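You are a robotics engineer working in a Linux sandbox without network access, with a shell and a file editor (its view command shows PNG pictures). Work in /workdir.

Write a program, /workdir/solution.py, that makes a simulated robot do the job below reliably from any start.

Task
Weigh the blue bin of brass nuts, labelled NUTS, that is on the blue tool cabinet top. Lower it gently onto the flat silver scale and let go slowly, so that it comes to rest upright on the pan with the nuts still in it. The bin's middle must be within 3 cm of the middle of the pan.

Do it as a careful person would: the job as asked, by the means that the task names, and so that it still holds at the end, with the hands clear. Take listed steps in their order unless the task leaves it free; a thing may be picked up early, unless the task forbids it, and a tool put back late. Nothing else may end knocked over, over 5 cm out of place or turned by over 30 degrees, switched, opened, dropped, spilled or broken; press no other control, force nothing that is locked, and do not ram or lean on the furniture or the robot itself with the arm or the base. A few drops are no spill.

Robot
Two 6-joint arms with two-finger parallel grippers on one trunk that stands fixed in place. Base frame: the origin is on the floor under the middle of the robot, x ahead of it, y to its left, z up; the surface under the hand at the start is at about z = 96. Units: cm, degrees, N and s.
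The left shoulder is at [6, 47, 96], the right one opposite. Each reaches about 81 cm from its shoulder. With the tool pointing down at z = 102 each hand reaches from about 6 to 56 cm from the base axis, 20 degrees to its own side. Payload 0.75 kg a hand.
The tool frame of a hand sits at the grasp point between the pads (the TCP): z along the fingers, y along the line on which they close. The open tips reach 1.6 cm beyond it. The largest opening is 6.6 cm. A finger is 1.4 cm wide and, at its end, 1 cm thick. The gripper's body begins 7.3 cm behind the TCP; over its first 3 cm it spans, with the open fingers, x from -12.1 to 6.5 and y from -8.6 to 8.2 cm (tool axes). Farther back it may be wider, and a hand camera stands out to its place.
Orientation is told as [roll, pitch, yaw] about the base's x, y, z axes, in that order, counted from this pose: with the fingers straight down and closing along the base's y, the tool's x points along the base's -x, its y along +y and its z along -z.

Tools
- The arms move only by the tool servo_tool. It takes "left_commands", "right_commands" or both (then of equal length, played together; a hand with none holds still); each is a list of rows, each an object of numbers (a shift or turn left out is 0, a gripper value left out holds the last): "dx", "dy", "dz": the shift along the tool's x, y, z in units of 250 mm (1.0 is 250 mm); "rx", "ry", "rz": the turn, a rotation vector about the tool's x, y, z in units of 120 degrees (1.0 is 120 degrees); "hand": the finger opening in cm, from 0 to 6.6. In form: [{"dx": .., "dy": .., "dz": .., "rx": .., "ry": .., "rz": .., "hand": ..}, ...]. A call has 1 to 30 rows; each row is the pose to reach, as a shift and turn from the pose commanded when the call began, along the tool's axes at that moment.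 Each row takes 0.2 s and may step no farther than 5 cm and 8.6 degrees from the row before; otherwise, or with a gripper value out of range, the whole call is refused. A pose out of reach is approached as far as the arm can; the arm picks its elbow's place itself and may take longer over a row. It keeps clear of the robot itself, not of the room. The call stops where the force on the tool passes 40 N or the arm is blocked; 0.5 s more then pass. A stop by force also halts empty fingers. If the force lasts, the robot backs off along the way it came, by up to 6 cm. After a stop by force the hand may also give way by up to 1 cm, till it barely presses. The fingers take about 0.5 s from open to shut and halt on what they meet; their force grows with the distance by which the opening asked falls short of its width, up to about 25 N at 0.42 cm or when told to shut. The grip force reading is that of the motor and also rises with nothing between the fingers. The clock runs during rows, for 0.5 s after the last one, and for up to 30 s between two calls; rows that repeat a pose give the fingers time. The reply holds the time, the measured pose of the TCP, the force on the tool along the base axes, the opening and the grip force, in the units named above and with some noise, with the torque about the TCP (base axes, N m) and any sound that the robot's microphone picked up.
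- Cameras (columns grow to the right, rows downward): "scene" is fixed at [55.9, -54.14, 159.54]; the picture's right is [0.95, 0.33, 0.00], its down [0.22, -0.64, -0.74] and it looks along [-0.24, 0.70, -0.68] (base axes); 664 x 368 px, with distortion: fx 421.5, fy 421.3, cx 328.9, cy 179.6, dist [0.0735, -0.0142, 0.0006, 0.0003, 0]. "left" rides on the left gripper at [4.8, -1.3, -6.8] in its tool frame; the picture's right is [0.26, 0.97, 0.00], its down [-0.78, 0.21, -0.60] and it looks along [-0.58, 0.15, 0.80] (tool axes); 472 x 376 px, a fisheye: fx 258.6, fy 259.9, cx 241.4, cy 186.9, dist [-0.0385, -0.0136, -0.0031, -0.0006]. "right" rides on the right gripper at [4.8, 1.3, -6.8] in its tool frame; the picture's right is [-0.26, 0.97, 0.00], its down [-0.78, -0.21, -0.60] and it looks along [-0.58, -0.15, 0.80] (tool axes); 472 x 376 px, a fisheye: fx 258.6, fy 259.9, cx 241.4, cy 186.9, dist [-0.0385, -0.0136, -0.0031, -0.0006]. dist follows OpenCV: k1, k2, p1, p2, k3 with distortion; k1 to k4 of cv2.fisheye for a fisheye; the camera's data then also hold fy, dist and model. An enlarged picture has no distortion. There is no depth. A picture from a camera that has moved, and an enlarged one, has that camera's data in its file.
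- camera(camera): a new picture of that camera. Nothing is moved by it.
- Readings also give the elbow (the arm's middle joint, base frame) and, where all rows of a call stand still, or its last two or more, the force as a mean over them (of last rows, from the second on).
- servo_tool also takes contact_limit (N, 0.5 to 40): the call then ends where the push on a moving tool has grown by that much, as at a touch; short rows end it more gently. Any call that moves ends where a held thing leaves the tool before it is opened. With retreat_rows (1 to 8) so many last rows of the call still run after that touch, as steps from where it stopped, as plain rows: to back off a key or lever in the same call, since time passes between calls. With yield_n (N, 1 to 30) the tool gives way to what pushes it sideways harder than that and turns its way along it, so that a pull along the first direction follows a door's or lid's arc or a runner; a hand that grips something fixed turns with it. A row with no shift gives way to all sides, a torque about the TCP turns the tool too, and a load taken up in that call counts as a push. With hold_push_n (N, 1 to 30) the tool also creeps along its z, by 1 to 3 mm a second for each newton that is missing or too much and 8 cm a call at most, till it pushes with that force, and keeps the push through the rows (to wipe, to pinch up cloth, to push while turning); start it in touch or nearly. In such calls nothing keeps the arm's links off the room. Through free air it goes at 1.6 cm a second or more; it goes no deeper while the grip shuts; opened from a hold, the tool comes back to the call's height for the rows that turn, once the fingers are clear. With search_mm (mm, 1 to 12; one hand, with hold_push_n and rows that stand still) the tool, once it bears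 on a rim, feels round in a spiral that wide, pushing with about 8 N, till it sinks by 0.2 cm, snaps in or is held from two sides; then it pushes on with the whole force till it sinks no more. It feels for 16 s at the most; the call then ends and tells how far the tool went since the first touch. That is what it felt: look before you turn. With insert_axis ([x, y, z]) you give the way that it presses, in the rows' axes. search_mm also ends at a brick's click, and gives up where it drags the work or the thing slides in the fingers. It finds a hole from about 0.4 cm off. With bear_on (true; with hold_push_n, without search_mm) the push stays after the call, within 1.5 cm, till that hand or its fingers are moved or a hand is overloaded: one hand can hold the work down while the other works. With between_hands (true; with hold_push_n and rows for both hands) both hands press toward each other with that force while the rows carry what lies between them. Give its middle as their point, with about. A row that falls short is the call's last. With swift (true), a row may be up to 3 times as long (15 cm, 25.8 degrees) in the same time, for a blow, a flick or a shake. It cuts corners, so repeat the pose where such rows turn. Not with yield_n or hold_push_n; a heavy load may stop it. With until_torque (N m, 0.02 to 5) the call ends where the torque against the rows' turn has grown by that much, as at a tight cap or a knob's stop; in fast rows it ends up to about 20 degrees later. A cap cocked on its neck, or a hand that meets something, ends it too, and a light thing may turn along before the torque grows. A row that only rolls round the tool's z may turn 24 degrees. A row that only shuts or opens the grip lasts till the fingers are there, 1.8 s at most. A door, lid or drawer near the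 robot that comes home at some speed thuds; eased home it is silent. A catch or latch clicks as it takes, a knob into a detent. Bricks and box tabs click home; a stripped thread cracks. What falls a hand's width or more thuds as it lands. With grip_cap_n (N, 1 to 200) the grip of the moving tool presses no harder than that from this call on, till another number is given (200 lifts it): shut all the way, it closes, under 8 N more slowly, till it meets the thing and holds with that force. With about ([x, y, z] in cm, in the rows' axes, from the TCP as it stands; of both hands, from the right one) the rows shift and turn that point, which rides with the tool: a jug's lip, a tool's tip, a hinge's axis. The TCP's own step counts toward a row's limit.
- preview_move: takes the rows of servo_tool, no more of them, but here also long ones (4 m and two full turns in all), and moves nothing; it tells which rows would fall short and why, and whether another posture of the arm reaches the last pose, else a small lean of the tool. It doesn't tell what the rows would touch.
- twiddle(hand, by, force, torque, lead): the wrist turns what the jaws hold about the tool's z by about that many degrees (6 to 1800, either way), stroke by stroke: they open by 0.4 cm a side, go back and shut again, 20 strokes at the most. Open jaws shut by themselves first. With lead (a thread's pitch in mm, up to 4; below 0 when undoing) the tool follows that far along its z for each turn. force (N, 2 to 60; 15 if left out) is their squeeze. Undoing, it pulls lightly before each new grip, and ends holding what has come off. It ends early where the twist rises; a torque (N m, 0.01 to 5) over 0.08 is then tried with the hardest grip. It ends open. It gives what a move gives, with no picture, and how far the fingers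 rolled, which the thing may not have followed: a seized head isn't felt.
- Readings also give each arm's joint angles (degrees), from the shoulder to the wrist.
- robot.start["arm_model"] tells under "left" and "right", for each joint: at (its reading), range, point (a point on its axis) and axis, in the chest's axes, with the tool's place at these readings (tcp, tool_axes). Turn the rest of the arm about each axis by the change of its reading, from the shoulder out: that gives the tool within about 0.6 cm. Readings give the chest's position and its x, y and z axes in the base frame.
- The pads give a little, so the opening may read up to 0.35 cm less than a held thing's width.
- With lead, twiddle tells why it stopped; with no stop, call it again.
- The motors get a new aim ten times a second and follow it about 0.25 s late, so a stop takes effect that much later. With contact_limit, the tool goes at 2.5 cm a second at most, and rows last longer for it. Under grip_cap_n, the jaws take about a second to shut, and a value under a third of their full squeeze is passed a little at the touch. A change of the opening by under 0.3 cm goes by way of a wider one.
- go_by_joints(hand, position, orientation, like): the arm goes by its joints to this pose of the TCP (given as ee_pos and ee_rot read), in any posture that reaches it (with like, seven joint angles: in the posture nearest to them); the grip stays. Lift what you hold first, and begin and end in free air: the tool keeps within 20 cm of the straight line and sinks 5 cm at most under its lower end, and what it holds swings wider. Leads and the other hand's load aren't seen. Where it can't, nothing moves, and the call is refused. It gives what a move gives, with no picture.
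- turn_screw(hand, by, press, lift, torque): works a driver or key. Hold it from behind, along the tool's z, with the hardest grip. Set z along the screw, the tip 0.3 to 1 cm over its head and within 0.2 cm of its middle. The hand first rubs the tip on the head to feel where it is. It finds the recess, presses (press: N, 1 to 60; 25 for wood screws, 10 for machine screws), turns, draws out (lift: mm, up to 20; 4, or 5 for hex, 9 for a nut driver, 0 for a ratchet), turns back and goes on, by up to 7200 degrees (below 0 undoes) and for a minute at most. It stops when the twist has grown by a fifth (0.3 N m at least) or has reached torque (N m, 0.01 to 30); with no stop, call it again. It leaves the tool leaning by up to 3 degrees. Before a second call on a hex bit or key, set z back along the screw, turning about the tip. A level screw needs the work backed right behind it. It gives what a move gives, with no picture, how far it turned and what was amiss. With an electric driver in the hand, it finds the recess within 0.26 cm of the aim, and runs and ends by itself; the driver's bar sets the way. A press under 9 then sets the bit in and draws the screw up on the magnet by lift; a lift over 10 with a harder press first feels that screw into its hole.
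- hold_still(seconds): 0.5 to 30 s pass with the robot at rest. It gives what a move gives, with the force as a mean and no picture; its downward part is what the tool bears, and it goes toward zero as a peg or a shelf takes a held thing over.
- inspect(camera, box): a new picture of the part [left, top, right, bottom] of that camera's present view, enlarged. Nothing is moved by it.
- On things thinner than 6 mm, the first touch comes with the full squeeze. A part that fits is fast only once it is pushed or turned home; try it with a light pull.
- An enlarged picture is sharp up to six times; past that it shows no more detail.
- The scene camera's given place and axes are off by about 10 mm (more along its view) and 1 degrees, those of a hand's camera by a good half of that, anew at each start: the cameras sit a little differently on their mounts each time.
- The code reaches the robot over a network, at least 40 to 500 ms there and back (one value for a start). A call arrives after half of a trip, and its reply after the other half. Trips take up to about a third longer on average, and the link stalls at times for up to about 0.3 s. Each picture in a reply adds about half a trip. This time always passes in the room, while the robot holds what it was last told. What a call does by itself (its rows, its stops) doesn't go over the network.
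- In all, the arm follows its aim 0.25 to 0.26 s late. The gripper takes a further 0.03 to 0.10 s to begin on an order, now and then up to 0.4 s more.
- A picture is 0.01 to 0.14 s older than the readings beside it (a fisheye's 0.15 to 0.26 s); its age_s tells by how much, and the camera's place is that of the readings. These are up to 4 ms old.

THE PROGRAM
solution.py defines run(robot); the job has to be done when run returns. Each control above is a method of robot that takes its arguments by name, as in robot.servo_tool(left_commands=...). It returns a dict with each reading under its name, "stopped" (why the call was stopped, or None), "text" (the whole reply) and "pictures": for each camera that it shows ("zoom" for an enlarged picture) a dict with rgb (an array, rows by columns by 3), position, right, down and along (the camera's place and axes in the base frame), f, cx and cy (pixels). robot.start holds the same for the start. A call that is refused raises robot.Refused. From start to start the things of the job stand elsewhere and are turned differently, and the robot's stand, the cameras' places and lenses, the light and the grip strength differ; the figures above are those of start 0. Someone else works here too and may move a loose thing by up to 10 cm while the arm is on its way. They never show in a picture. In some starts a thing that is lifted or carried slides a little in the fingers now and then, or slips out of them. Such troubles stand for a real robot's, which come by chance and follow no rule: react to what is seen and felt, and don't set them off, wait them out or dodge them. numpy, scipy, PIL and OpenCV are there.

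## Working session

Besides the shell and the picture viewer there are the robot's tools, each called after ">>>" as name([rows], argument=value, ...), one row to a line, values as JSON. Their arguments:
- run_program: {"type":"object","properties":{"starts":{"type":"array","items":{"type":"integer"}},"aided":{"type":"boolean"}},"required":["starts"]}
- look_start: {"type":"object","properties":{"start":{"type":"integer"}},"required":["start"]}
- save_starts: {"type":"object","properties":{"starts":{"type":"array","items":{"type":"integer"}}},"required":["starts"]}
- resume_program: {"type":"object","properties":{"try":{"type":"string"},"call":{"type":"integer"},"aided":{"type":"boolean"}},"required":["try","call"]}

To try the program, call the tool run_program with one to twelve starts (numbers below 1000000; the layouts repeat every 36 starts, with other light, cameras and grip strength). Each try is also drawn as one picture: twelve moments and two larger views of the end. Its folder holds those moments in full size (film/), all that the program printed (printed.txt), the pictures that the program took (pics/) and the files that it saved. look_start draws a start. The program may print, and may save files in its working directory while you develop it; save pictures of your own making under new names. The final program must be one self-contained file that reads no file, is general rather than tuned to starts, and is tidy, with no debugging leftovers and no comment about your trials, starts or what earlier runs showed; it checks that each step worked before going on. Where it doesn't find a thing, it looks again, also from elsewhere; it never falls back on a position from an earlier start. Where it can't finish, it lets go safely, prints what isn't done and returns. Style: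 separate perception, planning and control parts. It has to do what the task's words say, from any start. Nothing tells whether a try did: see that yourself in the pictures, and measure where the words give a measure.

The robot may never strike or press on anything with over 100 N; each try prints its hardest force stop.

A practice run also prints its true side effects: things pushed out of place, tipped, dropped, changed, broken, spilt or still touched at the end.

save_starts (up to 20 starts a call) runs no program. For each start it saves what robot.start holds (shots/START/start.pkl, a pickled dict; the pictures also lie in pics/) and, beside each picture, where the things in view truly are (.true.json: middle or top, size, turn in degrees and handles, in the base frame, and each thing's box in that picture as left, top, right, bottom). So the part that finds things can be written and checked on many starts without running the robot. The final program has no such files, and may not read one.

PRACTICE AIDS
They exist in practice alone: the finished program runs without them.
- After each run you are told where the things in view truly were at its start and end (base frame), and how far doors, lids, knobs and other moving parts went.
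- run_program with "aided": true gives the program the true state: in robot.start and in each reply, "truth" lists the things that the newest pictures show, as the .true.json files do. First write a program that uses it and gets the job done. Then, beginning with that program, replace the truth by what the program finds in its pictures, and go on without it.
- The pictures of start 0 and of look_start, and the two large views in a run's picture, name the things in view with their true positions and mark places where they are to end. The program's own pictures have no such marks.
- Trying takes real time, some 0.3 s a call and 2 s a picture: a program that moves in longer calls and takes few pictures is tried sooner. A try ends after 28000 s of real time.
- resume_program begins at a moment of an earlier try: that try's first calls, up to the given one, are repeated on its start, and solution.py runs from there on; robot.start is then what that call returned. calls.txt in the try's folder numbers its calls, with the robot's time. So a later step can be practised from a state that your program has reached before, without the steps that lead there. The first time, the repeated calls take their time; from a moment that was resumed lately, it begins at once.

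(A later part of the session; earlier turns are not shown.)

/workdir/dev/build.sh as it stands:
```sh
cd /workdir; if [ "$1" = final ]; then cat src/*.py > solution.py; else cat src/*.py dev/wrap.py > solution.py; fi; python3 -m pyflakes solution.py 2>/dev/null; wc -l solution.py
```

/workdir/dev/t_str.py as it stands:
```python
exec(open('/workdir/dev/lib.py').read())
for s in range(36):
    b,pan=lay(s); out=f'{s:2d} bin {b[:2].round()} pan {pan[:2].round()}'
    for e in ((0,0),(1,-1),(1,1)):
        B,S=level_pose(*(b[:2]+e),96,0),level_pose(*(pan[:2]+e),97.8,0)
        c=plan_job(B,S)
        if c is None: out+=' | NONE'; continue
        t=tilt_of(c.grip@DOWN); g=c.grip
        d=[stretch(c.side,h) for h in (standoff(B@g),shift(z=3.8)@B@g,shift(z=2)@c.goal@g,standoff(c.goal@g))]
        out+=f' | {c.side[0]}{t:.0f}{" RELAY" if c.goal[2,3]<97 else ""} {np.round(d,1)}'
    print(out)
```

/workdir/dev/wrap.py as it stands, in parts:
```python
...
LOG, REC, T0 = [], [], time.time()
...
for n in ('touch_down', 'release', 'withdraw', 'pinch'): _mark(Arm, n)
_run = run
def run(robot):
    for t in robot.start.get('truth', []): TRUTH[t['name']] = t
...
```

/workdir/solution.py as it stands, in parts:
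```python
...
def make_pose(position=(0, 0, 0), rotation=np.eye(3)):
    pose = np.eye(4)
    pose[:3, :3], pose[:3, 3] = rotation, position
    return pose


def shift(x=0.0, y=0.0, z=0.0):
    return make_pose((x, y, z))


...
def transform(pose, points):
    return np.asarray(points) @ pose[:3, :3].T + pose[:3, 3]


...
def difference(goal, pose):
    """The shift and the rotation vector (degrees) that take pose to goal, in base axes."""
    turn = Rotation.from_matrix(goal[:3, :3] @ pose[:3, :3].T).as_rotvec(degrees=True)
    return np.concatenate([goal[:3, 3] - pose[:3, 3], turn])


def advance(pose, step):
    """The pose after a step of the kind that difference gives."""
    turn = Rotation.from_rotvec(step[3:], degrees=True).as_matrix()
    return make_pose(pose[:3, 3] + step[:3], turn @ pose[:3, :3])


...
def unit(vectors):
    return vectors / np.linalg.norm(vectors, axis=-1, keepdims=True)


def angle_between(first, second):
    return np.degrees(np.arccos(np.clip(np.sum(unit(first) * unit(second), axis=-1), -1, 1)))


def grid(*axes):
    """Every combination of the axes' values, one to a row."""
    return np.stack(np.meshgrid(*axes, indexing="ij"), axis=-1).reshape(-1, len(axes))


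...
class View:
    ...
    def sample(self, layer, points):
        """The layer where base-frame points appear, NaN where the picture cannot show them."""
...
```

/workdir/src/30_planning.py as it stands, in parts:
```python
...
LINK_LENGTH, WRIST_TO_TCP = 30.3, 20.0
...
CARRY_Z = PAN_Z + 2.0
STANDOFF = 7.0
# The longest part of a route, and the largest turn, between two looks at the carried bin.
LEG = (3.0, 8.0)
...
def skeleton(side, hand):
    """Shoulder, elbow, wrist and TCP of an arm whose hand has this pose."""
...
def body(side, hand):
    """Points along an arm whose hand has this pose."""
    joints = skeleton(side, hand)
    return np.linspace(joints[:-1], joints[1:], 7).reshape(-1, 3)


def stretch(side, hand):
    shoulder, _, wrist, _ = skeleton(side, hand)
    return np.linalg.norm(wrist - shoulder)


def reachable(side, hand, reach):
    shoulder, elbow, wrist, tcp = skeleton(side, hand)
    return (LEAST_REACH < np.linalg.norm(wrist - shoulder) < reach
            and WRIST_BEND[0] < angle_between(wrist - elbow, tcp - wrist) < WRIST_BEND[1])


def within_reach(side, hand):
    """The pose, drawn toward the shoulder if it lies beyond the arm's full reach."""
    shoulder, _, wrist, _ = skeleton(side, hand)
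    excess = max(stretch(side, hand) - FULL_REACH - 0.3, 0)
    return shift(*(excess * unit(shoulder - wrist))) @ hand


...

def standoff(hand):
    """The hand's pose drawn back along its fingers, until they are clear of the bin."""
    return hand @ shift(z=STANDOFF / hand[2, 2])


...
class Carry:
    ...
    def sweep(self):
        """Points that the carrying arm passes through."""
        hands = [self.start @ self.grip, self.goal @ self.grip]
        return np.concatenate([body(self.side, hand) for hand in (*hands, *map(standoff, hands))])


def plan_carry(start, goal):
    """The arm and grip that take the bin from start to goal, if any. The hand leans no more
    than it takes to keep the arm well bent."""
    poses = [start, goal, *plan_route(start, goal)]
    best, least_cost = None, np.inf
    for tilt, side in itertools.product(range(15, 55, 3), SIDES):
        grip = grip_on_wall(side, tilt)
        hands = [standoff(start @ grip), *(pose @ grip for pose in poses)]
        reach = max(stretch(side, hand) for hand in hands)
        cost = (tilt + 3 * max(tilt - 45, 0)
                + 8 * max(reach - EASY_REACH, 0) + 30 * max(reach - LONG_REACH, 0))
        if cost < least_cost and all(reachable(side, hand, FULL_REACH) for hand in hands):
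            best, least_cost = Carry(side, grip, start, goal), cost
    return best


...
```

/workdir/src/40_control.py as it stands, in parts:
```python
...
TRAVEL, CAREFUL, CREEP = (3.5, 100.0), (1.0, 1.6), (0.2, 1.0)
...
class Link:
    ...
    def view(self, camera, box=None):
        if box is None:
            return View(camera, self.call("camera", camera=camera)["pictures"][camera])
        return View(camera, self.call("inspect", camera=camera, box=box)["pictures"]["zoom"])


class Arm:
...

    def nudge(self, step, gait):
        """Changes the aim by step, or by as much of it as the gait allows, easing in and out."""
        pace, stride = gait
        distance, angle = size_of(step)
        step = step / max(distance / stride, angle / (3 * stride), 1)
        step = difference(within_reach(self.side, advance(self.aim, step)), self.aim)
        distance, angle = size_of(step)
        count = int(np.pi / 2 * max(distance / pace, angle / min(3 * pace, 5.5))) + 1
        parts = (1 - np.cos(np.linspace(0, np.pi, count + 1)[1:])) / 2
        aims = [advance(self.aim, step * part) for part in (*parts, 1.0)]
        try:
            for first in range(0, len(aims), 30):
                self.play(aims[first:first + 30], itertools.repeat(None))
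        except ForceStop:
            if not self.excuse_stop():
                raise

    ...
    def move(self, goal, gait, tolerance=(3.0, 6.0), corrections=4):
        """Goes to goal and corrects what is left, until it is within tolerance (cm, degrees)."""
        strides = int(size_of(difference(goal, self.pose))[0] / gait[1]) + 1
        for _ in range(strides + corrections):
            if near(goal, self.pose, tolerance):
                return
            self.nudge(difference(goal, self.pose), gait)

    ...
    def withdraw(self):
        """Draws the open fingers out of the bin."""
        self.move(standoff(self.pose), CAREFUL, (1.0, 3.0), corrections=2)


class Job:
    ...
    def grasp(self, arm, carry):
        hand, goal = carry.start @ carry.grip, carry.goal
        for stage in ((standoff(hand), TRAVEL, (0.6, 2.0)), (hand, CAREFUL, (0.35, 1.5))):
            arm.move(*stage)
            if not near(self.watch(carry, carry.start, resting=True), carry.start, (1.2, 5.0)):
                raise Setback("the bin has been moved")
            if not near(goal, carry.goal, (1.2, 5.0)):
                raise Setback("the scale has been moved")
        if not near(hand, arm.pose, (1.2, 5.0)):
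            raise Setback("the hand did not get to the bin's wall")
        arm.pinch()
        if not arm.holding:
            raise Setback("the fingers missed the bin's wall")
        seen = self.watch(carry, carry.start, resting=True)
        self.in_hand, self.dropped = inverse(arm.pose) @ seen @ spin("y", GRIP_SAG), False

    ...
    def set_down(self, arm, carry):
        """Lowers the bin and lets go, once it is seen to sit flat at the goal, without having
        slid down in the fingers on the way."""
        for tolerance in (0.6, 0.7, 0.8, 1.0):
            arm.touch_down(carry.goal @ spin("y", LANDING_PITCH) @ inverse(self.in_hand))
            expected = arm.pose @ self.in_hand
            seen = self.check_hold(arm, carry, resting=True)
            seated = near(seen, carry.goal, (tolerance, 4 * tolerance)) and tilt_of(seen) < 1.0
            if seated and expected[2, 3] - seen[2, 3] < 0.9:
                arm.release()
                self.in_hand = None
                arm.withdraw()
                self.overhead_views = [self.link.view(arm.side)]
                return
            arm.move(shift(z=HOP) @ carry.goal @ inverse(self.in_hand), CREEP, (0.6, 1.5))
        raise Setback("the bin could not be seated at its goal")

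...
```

```bash
cd /workdir && python - <<'E'
def sub(f,pairs):
    s=open(f).read()
    for a,b in pairs:
        assert s.count(a)==1,(f,a,s.count(a))
        s=s.replace(a,b)
    open(f,'w').write(s)
sub('src/30_planning.py',[
("STANDOFF = 7.0\n","LIFT_OFF, STANDOFF = 3.0, 7.0\n"),
('''def standoff(hand):
    """The hand's pose drawn back along its fingers, until they are clear of the bin."""
    return hand @ shift(z=STANDOFF / hand[2, 2])
''','''def way_out(hand):
    """Two poses that take open fingers out of the bin: up off its rim, then back along them."""
    above = shift(z=LIFT_OFF) @ hand
    return above, above @ shift(z=(STANDOFF - LIFT_OFF) / hand[2, 2])
'''),
('''        hands = [self.start @ self.grip, self.goal @ self.grip]
        return np.concatenate([body(self.side, hand) for hand in (*hands, *map(standoff, hands))])
''','''        first, last = self.start @ self.grip, self.goal @ self.grip
        hands = [first, *way_out(first), last, *way_out(last)]
        return np.concatenate([body(self.side, hand) for hand in hands])
'''),
("hands = [standoff(start @ grip), *(pose","hands = [*way_out(start @ grip), *(pose"),
('''def reachable(side''','''def shoulder_angle(side, hand):
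    """How far the upper arm is raised from hanging straight down."""
    shoulder, _, wrist, _ = skeleton(side, hand)
    bend = np.arccos(min(stretch(side, hand) / (2 * LINK_LENGTH), 1))
    return angle_between(wrist - shoulder, [0, 0, -1]) + np.degrees(bend)


def raised(side, hand, angle):
    """The hand's pose with the whole arm swung up about its shoulder."""
    shoulder, _, wrist, _ = skeleton(side, hand)
    axis = unit(np.cross(wrist - shoulder, [0, 0, 1]))
    swing = make_pose(shoulder, Rotation.from_rotvec(angle * axis, degrees=True).as_matrix())
    return swing @ shift(*-shoulder) @ hand


def reachable(side'''),
])
sub('src/40_control.py',[
('''NUDGE = ''','''# The shoulder sticks: it rises once its aim leads by more than the one angle (which grows with
# the arm's stretch), and it sinks once the aim leads by less than the other.
RISING_LEAD, SINKING_LEAD = ((35.0, 57.0), (1.0, 2.4)), 0.8
NUDGE = '''),
('''    def nudge(self, step, gait):
''','''    def primed(self, step):
        """The aim at which the shoulder is about to give, the way that step needs it to."""
        hands = self.pose, advance(self.pose, step), self.aim
        now, then, aimed = (shoulder_angle(self.side, hand) for hand in hands)
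        lead, change = aimed - now, 0.0
        if then > now + 0.15:
            change = max(np.interp(stretch(self.side, self.pose), *RISING_LEAD) - lead, 0)
        elif then < now - 0.15:
            change = min(SINKING_LEAD - lead, 0)
        return raised(self.side, self.aim, np.clip(change, -3, 3))

    def nudge(self, step, gait, prime=False):
'''),
('''        step = difference(within_reach(self.side, advance(self.aim, step)), self.aim)
''','''        start = self.primed(step) if prime else self.aim
        step = difference(within_reach(self.side, advance(start, step)), start)
'''),
('''        parts = (1 - np.cos(np.linspace(0, np.pi, count + 1)[1:])) / 2
        aims = [advance(self.aim, step * part) for part in (*parts, 1.0)]
''','''        parts = (1 - np.cos(np.linspace(0, np.pi, count + 1)[0 if prime else 1:])) / 2
        aims = [advance(start, step * part) for part in (*parts, 1.0)]
'''),
("self.nudge(difference(goal, self.pose), gait)","self.nudge(difference(goal, self.pose), gait, prime=True)"),
('''        """Draws the open fingers out of the bin."""
        self.move(standoff(self.pose), CAREFUL, (1.0, 3.0), corrections=2)
''','''        for waypoint in way_out(self.pose):
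            self.move(waypoint, CAREFUL, (0.8, 3.0), corrections=2)
'''),
('''        for stage in ((standoff(hand), TRAVEL, (0.6, 2.0)), (hand, CAREFUL, (0.35, 1.5))):
''','''        above, standoff = way_out(hand)
        for stage in ((standoff, TRAVEL, (0.6, 2.0)), (above, CAREFUL, (0.6, 2.0)),
                      (hand, CAREFUL, (0.35, 1.5))):
'''),
('''                arm.withdraw()
                self.overhead_views = [self.link.view(arm.side)]
''','''                self.overhead_views = [self.link.view(arm.side)]
                arm.withdraw()
                self.overhead_views.append(self.link.view(arm.side))
'''),
])
s=open('dev/wrap.py').read()
if 'NUTS' not in s:
    s=s.replace("_run = run\n","""_nuts = shows_nuts
def shows_nuts(pose, views):
    floor = transform(pose, grid(np.arange(-10, 10.1, 0.5), np.arange(-6, 6.1, 0.5), (1.2,)))
    LOG.append('NUTS ' + str([int(np.sum(v.sample('brass', floor) > 0.15)) for v in views])); return _nuts(pose, views)
_run = run
""")
    open('dev/wrap.py','w').write(s)
E
sh dev/build.sh final; awk 'length>100' solution.py; python dev/t_str.py | cut -c1-70 | awk 'NR%3==0'; sh dev/build.sh
```

```text
1080 solution.py
1156 solution.pyTraceback (most recent call last):
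  File "/workdir/dev/t_str.py", line 9, in <module>
    d=[stretch(c.side,h) for h in (standoff(B@g),shift(z=3.8)@B@g,shift(z=2)@c.goal@g,standoff(c.goal@g))]
                                   ^^^^^^^^
NameError: name 'standoff' is not defined
```

>>> run_program(starts=[222,13,85,4,31,2,10,3], aided=true)

```text
start 222: the program ran to its end; ended at 137 s after 104 calls; force stops 1, the hardest at 40 N; side effects: none; picture: runs/021_start222/film.png
truly, at the start (base frame, cm): blue parts bin middle [39.4, 15.9, 100.4], turned -90.0 degrees; kitchen scale pan top [41.8, -16.7, 97.8], turned -90.0 degrees; brass thumb nut middle [31.8, 13.6, 97.2], turned -80.0 degrees; kitchen scale tare button middle [31.4, -22.2, 97.9], slid to -0.0 (shut 0.0, open 0.2); brass thumb nut middle [35.4, 16.8, 97.2], turned -85.0 degrees; kitchen scale middle [40.0, -16.7, 96.9], turned -90.0 degrees; brass thumb nut middle [39.5, 18.6, 97.2], turned -96.0 degrees; top blue tool cabinet drawer middle [38.1, -7.0, 84.1], slid to 0.0 (shut 0.0, open 37.5); rubber stamp middle [50.0, -29.7, 99.9], turned -80.0 degrees; paint brush middle [39.0, 36.0, 90.8], turned -10.0 degrees; marker pen middle [60.0, 16.3, 96.9], turned -78.0 degrees; scrap tin middle [62.0, -13.7, 99.0], turned -90.0 degrees; ink pad middle [62.0, -28.7, 96.8], turned -90.0 degrees
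truly, at the end (base frame, cm): blue parts bin middle [42.4, -15.0, 102.2], turned -104.0 degrees; kitchen scale pan top [41.8, -16.7, 97.8], turned -90.0 degrees; kitchen scale tare button middle [31.4, -22.2, 97.9], slid to -0.0 (shut 0.0, open 0.2); rubber stamp middle [50.0, -29.7, 99.9], turned -80.0 degrees; brass thumb nut middle [34.4, -15.3, 99.0], turned -94.0 degrees; kitchen scale middle [40.0, -16.7, 96.9], turned -90.0 degrees; brass thumb nut middle [38.7, -13.1, 99.0], turned -99.0 degrees; brass thumb nut middle [43.1, -12.3, 99.0], turned -110.0 degrees; ink pad middle [62.0, -28.7, 96.8], turned -90.0 degrees
truly, parts that move: kitchen scale tare button slides from 0 (shut) to 2 (open) mm: -0 at the start, -0 to -0 on the way, -0 at the end; top blue tool cabinet drawer slides from 0 (shut) to 375 (open) mm: 0 at the start, 0 to 0 on the way, 0 at the end; second blue tool cabinet drawer slides from 0 (shut) to 375 (open) mm: 0 at the start, 0 to 0 on the way, 0 at the end
The bin stands on the pan with its nuts, and the hands are clear.

start 13: the program ran to its end; ended at 153 s after 97 calls; force stops 0; side effects: none; picture: runs/021_start13/film.png
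truly, at the start (base frame, cm): blue parts bin middle [50.1, 19.8, 100.4], turned -90.0 degrees; kitchen scale pan top [51.8, -10.1, 97.8], turned -90.0 degrees; kitchen scale tare button middle [41.4, -15.6, 97.9], slid to -0.0 (shut 0.0, open 0.2); kitchen scale middle [50.0, -10.1, 96.9], turned -90.0 degrees; measuring jug middle [48.0, 59.0, 97.2], turned -70.0 degrees; top blue tool cabinet drawer middle [48.1, -2.0, 84.1], slid to 0.0 (shut 0.0, open 37.5); rubber stamp middle [60.0, -23.1, 99.9], turned -80.0 degrees; brass thumb nut middle [46.1, 20.7, 97.2], turned -85.0 degrees; paint brush middle [49.0, 41.0, 90.8], turned -10.0 degrees
truly, at the end (base frame, cm): blue parts bin middle [51.9, -8.7, 102.2], turned -105.0 degrees; kitchen scale pan top [51.8, -10.1, 97.8], turned -90.0 degrees; kitchen scale tare button middle [41.4, -15.6, 97.9], slid to -0.0 (shut 0.0, open 0.2); brass thumb nut middle [44.1, -9.0, 99.0], turned -96.0 degrees; rubber stamp middle [60.0, -23.1, 99.9], turned -80.0 degrees; brass thumb nut middle [48.4, -6.9, 99.0], turned -100.0 degrees; kitchen scale middle [50.0, -10.1, 96.9], turned -90.0 degrees; brass thumb nut middle [52.8, -6.0, 99.0], turned -112.0 degrees
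truly, parts that move: kitchen scale tare button slides from 0 (shut) to 2 (open) mm: -0 at the start, -0 to -0 on the way, -0 at the end; top blue tool cabinet drawer slides from 0 (shut) to 375 (open) mm: 0 at the start, 0 to 0 on the way, 0 at the end; second blue tool cabinet drawer slides from 0 (shut) to 375 (open) mm: 0 at the start, 0 to 0 on the way, 0 at the end
The bin stands on the pan with its nuts, and the hands are clear.

start 85: the program ran to its end; ended at 131 s after 96 calls; force stops 0; side effects: none; picture: runs/021_start85/film.png
truly, at the start (base frame, cm): blue parts bin middle [50.1, 19.8, 100.4], turned -90.0 degrees; kitchen scale pan top [51.8, -10.1, 97.8], turned -90.0 degrees; kitchen scale tare button middle [41.4, -15.6, 97.9], slid to -0.0 (shut 0.0, open 0.2); kitchen scale middle [50.0, -10.1, 96.9], turned -90.0 degrees; measuring jug middle [48.0, 59.0, 97.2], turned -70.0 degrees; top blue tool cabinet drawer middle [48.1, -2.0, 84.1], slid to 0.0 (shut 0.0, open 37.5); rubber stamp middle [60.0, -23.1, 99.9], turned -80.0 degrees; paint brush middle [49.0, 41.0, 90.8], turned -10.0 degrees
truly, at the end (base frame, cm): blue parts bin middle [52.2, -8.7, 102.2], turned -105.0 degrees; lid middle [72.0, 45.0, 116.0], turned -90.0 degrees; kitchen scale tare button middle [41.4, -15.6, 97.9], slid to -0.0 (shut 0.0, open 0.2); measuring jug middle [48.0, 59.0, 97.2], turned -70.0 degrees; paint brush middle [49.0, 41.0, 90.8], turned -10.0 degrees; distilled water jug middle [72.0, 45.0, 103.4], turned -90.0 degrees; rubber stamp middle [60.0, -23.1, 99.9], turned -80.0 degrees; brass thumb nut middle [44.3, -9.0, 99.0], turned -95.0 degrees; kitchen scale middle [50.0, -10.1, 96.9], turned -90.0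 degrees; marker pen middle [70.0, 22.9, 96.9], turned -78.0 degrees; lid middle [74.0, 62.5, 100.6], turned -90.0 degrees; ink pad middle [72.0, -22.1, 96.8], turned -90.0 degrees
truly, parts that move: kitchen scale tare button slides from 0 (shut) to 2 (open) mm: -0 at the start, -0 to -0 on the way, -0 at the end; top blue tool cabinet drawer slides from 0 (shut) to 375 (open) mm: 0 at the start, 0 to 0 on the way, 0 at the end; second blue tool cabinet drawer slides from 0 (shut) to 375 (open) mm: 0 at the start, 0 to 0 on the way, 0 at the end
The bin stands on the pan with its nuts, and the hands are clear.

start 4: the program ran to its end; ended at 124 s after 87 calls; force stops 0; side effects: none; picture: runs/021_start4/film.png
truly, at the start (base frame, cm): blue parts bin middle [48.8, 15.7, 100.4], turned -90.0 degrees; kitchen scale pan top [51.8, -7.2, 97.8], turned -90.0 degrees; kitchen scale tare button middle [41.4, -12.7, 97.9], slid to -0.0 (shut 0.0, open 0.2); kitchen scale middle [50.0, -7.2, 96.9], turned -90.0 degrees; measuring jug middle [48.0, 69.0, 97.2], turned -70.0 degrees; brass thumb nut middle [44.8, 16.6, 97.2], turned -85.0 degrees; rubber stamp middle [60.0, -20.2, 99.9], turned -80.0 degrees; paint brush middle [49.0, 51.0, 90.8], turned -10.0 degrees; top blue tool cabinet drawer middle [48.1, 8.0, 84.1], slid to 0.0 (shut 0.0, open 37.5)
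truly, at the end (base frame, cm): blue parts bin middle [52.1, -6.1, 102.2], turned -105.0 degrees; kitchen scale pan top [51.8, -7.2, 97.8], turned -90.0 degrees; kitchen scale tare button middle [41.4, -12.7, 97.9], slid to -0.0 (shut 0.0, open 0.2); rubber stamp middle [60.0, -20.2, 99.9], turned -80.0 degrees; brass thumb nut middle [44.1, -6.4, 99.0], turned -95.0 degrees; kitchen scale middle [50.0, -7.2, 96.9], turned -90.0 degrees; ink pad middle [72.0, -19.2, 96.8], turned -90.0 degrees
truly, parts that move: kitchen scale tare button slides from 0 (shut) to 2 (open) mm: -0 at the start, -0 to -0 on the way, -0 at the end; top blue tool cabinet drawer slides from 0 (shut) to 375 (open) mm: 0 at the start, 0 to 0 on the way, 0 at the end; second blue tool cabinet drawer slides from 0 (shut) to 375 (open) mm: 0 at the start, 0 to 0 on the way, 0 at the end
The bin stands on the pan with its nuts, and the hands are clear.

start 31: the program ran to its end; ended at 130 s after 78 calls; force stops 0; side effects: none; picture: runs/021_start31/film.png
truly, at the start (base frame, cm): blue parts bin middle [50.2, 10.1, 100.4], turned -90.0 degrees; kitchen scale pan top [51.8, -7.8, 97.8], turned -90.0 degrees; kitchen scale tare button middle [41.4, -13.3, 97.9], slid to -0.0 (shut 0.0, open 0.2); measuring jug middle [48.0, 69.0, 97.2], turned -70.0 degrees; kitchen scale middle [50.0, -7.8, 96.9], turned -90.0 degrees; brass thumb nut middle [42.6, 7.8, 97.2], turned -80.0 degrees; brass thumb nut middle [46.2, 11.0, 97.2], turned -85.0 degrees; brass thumb nut middle [50.3, 12.8, 97.2], turned -96.0 degrees; paint brush middle [49.0, 51.0, 90.8], turned -10.0 degrees; rubber stamp middle [60.0, -20.8, 99.9], turned -80.0 degrees; top blue tool cabinet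 drawer middle [48.1, 8.0, 84.1], slid to 0.0 (shut 0.0, open 37.5)
truly, at the end (base frame, cm): blue parts bin middle [52.4, -6.6, 102.2], turned -105.0 degrees; kitchen scale pan top [51.8, -7.8, 97.8], turned -90.0 degrees; kitchen scale tare button middle [41.4, -13.3, 97.9], slid to -0.0 (shut 0.0, open 0.2); brass thumb nut middle [44.3, -6.8, 99.0], turned -95.0 degrees
truly, parts that move: kitchen scale tare button slides from 0 (shut) to 2 (open) mm: -0 at the start, -0 to -0 on the way, -0 at the end; top blue tool cabinet drawer slides from 0 (shut) to 375 (open) mm: 0 at the start, 0 to 0 on the way, 0 at the end; second blue tool cabinet drawer slides from 0 (shut) to 375 (open) mm: 0 at the start, 0 to 0 on the way, 0 at the end
The bin stands on the pan with its nuts, and the hands are clear.

start 2: the program ran to its end; ended at 181 s after 119 calls; force stops 0; side effects: none; picture: runs/021_start2/film.png
truly, at the start (base frame, cm): blue parts bin middle [40.2, 14.4, 100.4], turned -90.0 degrees; kitchen scale pan top [41.8, -17.4, 97.8], turned -90.0 degrees; kitchen scale tare button middle [31.4, -22.9, 97.9], slid to -0.0 (shut 0.0, open 0.2); brass thumb nut middle [32.6, 12.1, 97.2], turned -80.0 degrees; kitchen scale middle [40.0, -17.4, 96.9], turned -90.0 degrees; brass thumb nut middle [36.2, 15.3, 97.2], turned -85.0 degrees; brass thumb nut middle [40.3, 17.1, 97.2], turned -96.0 degrees; rubber stamp middle [50.0, -30.4, 99.9], turned -80.0 degrees; top blue tool cabinet drawer middle [38.1, -2.0, 84.1], slid to 0.0 (shut 0.0, open 37.5); scrap tin middle [62.0, -14.4, 99.0], turned -90.0 degrees; ink pad middle [62.0, -29.4, 96.8], turned -90.0 degrees; marker pen middle [60.0, 15.6, 96.9], turned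 -78.0 degrees; paint brush middle [39.0, 41.0, 90.8], turned -10.0 degrees
truly, at the end (base frame, cm): blue parts bin middle [42.3, -15.8, 102.2], turned -106.0 degrees; kitchen scale pan top [41.8, -17.4, 97.8], turned -90.0 degrees; lid middle [62.0, 45.0, 116.0], turned -90.0 degrees; kitchen scale tare button middle [31.4, -22.9, 97.9], slid to -0.0 (shut 0.0, open 0.2); brass thumb nut middle [34.3, -15.9, 99.0], turned -96.0 degrees; brass thumb nut middle [38.6, -13.9, 99.0], turned -101.0 degrees; kitchen scale middle [40.0, -17.4, 96.9], turned -90.0 degrees; measuring jug middle [38.0, 59.0, 97.2], turned -70.0 degrees; rubber stamp middle [50.0, -30.4, 99.9], turned -80.0 degrees; brass thumb nut middle [43.1, -13.4, 99.0], turned -113.0 degrees; paint brush middle [39.0, 41.0, 90.8], turned -10.0 degrees; distilled water jug middle [62.0, 45.0, 103.4], turned -90.0 degrees; lid middle [64.0, 62.5, 100.6], turned -90.0 degrees; ink pad middle [62.0, -29.4, 96.8], turned -90.0 degrees
truly, parts that move: kitchen scale tare button slides from 0 (shut) to 2 (open) mm: -0 at the start, -0 to -0 on the way, -0 at the end; top blue tool cabinet drawer slides from 0 (shut) to 375 (open) mm: 0 at the start, 0 to 0 on the way, 0 at the end; second blue tool cabinet drawer slides from 0 (shut) to 375 (open) mm: 0 at the start, 0 to 0 on the way, 0 at the end
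The bin stands on the pan with its nuts, and the hands are clear.

start 10: the program ran to its end; ended at 178 s after 116 calls; force stops 0; side effects: none; picture: runs/021_start10/film.png
truly, at the start (base frame, cm): blue parts bin middle [44.8, -1.0, 100.4], turned -90.0 degrees; kitchen scale pan top [46.8, -21.1, 97.8], turned -90.0 degrees; kitchen scale tare button middle [36.4, -26.6, 97.9], slid to -0.0 (shut 0.0, open 0.2); brass thumb nut middle [37.2, -3.3, 97.2], turned -80.0 degrees; brass thumb nut middle [40.8, -0.1, 97.2], turned -85.0 degrees; kitchen scale middle [45.0, -21.1, 96.9], turned -90.0 degrees; brass thumb nut middle [44.9, 1.7, 97.2], turned -96.0 degrees; rubber stamp middle [55.0, -34.1, 99.9], turned -80.0 degrees; top blue tool cabinet drawer middle [43.1, -7.0, 84.1], slid to 0.0 (shut 0.0, open 37.5); paint brush middle [44.0, 36.0, 90.8], turned -10.0 degrees; seal offcut middle [65.4, -18.1, 96.7], turned -90.0 degrees; marker pen middle [65.0, 11.9, 96.9], turned -78.0 degrees; scrap tin middle [67.0, -18.1, 99.0], turned -90.0 degrees; seal offcut middle [67.0, -18.1, 96.7], turned -84.0 degrees; ink pad middle [67.0, -33.1, 96.8], turned -90.0 degrees; seal offcut middle [68.6, -18.1, 96.7], turned -78.0 degrees
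truly, at the end (base frame, cm): blue parts bin middle [47.3, -19.6, 102.2], turned -105.0 degrees; kitchen scale pan top [46.8, -21.1, 97.8], turned -90.0 degrees; lid middle [67.0, 40.0, 116.0], turned -90.0 degrees; brass thumb nut middle [39.2, -19.7, 99.0], turned -95.0 degrees; kitchen scale tare button middle [36.4, -26.6, 97.9], slid to -0.0 (shut 0.0, open 0.2); paint brush middle [44.0, 36.0, 90.8], turned -10.0 degrees; brass thumb nut middle [43.7, -17.7, 99.0], turned -101.0 degrees; measuring jug middle [43.0, 54.0, 97.2], turned -70.0 degrees; distilled water jug middle [67.0, 40.0, 103.4], turned -90.0 degrees; kitchen scale middle [45.0, -21.1, 96.9], turned -90.0 degrees; brass thumb nut middle [48.3, -17.1, 99.0], turned -112.0 degrees; marker pen middle [65.0, 11.9, 96.9], turned -78.0 degrees
truly, parts that move: kitchen scale tare button slides from 0 (shut) to 2 (open) mm: -0 at the start, -0 to -0 on the way, -0 at the end; top blue tool cabinet drawer slides from 0 (shut) to 375 (open) mm: 0 at the start, 0 to 0 on the way, 0 at the end; second blue tool cabinet drawer slides from 0 (shut) to 375 (open) mm: 0 at the start, 0 to 0 on the way, 0 at the end
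Setback: the bin has slid too far in the fingers.
The bin stands on the pan with its nuts, and the hands are clear.

start 3: the program ran to its end; ended at 127 s after 80 calls; force stops 0; side effects: none; picture: runs/021_start3/film.png
truly, at the start (base frame, cm): blue parts bin middle [43.8, 32.0, 100.4], turned -90.0 degrees; kitchen scale pan top [41.8, 13.3, 97.8], turned -90.0 degrees; brass thumb nut middle [36.2, 29.7, 97.2], turned -80.0 degrees; brass thumb nut middle [39.8, 32.9, 97.2], turned -85.0 degrees; brass thumb nut middle [43.9, 34.7, 97.2], turned -96.0 degrees; kitchen scale middle [40.0, 13.3, 96.9], turned -90.0 degrees; top blue tool cabinet drawer middle [38.1, 28.0, 84.1], slid to 0.0 (shut 0.0, open 37.5); marker pen middle [60.0, 46.3, 96.9], turned -78.0 degrees; kitchen scale tare button middle [31.4, 7.8, 97.9], slid to -0.0 (shut 0.0, open 0.2); paint brush middle [39.0, 71.0, 90.8], turned -10.0 degrees
truly, at the end (base frame, cm): blue parts bin middle [42.5, 14.6, 102.2], turned -105.0 degrees; kitchen scale pan top [41.8, 13.3, 97.8], turned -90.0 degrees; marker pen middle [60.0, 46.3, 96.9], turned -78.0 degrees; brass thumb nut middle [43.2, 17.2, 99.0], turned -111.0 degrees; brass thumb nut middle [38.8, 16.5, 99.0], turned -100.0 degrees; brass thumb nut middle [34.5, 14.4, 99.0], turned -95.0 degrees; kitchen scale middle [40.0, 13.3, 96.9], turned -90.0 degrees; rubber stamp middle [50.0, 0.3, 99.9], turned -80.0 degrees; lid middle [62.0, 75.0, 116.0], turned -90.0 degrees; scrap tin middle [62.0, 16.3, 99.0], turned -90.0 degrees; top blue tool cabinet drawer middle [38.1, 28.0, 84.1], slid to 0.0 (shut 0.0, open 37.5); kitchen scale tare button middle [31.4, 7.8, 97.9], slid to -0.0 (shut 0.0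, open 0.2); seal offcut middle [63.6, 16.3, 96.7], turned -78.0 degrees
truly, parts that move: top blue tool cabinet drawer slides from 0 (shut) to 375 (open) mm: 0 at the start, 0 to 0 on the way, 0 at the end; kitchen scale tare button slides from 0 (shut) to 2 (open) mm: -0 at the start, -0 to -0 on the way, -0 at the end; second blue tool cabinet drawer slides from 0 (shut) to 375 (open) mm: 0 at the start, 0 to 0 on the way, 0 at the end
The bin stands on the pan with its nuts, and the hands are clear.
```

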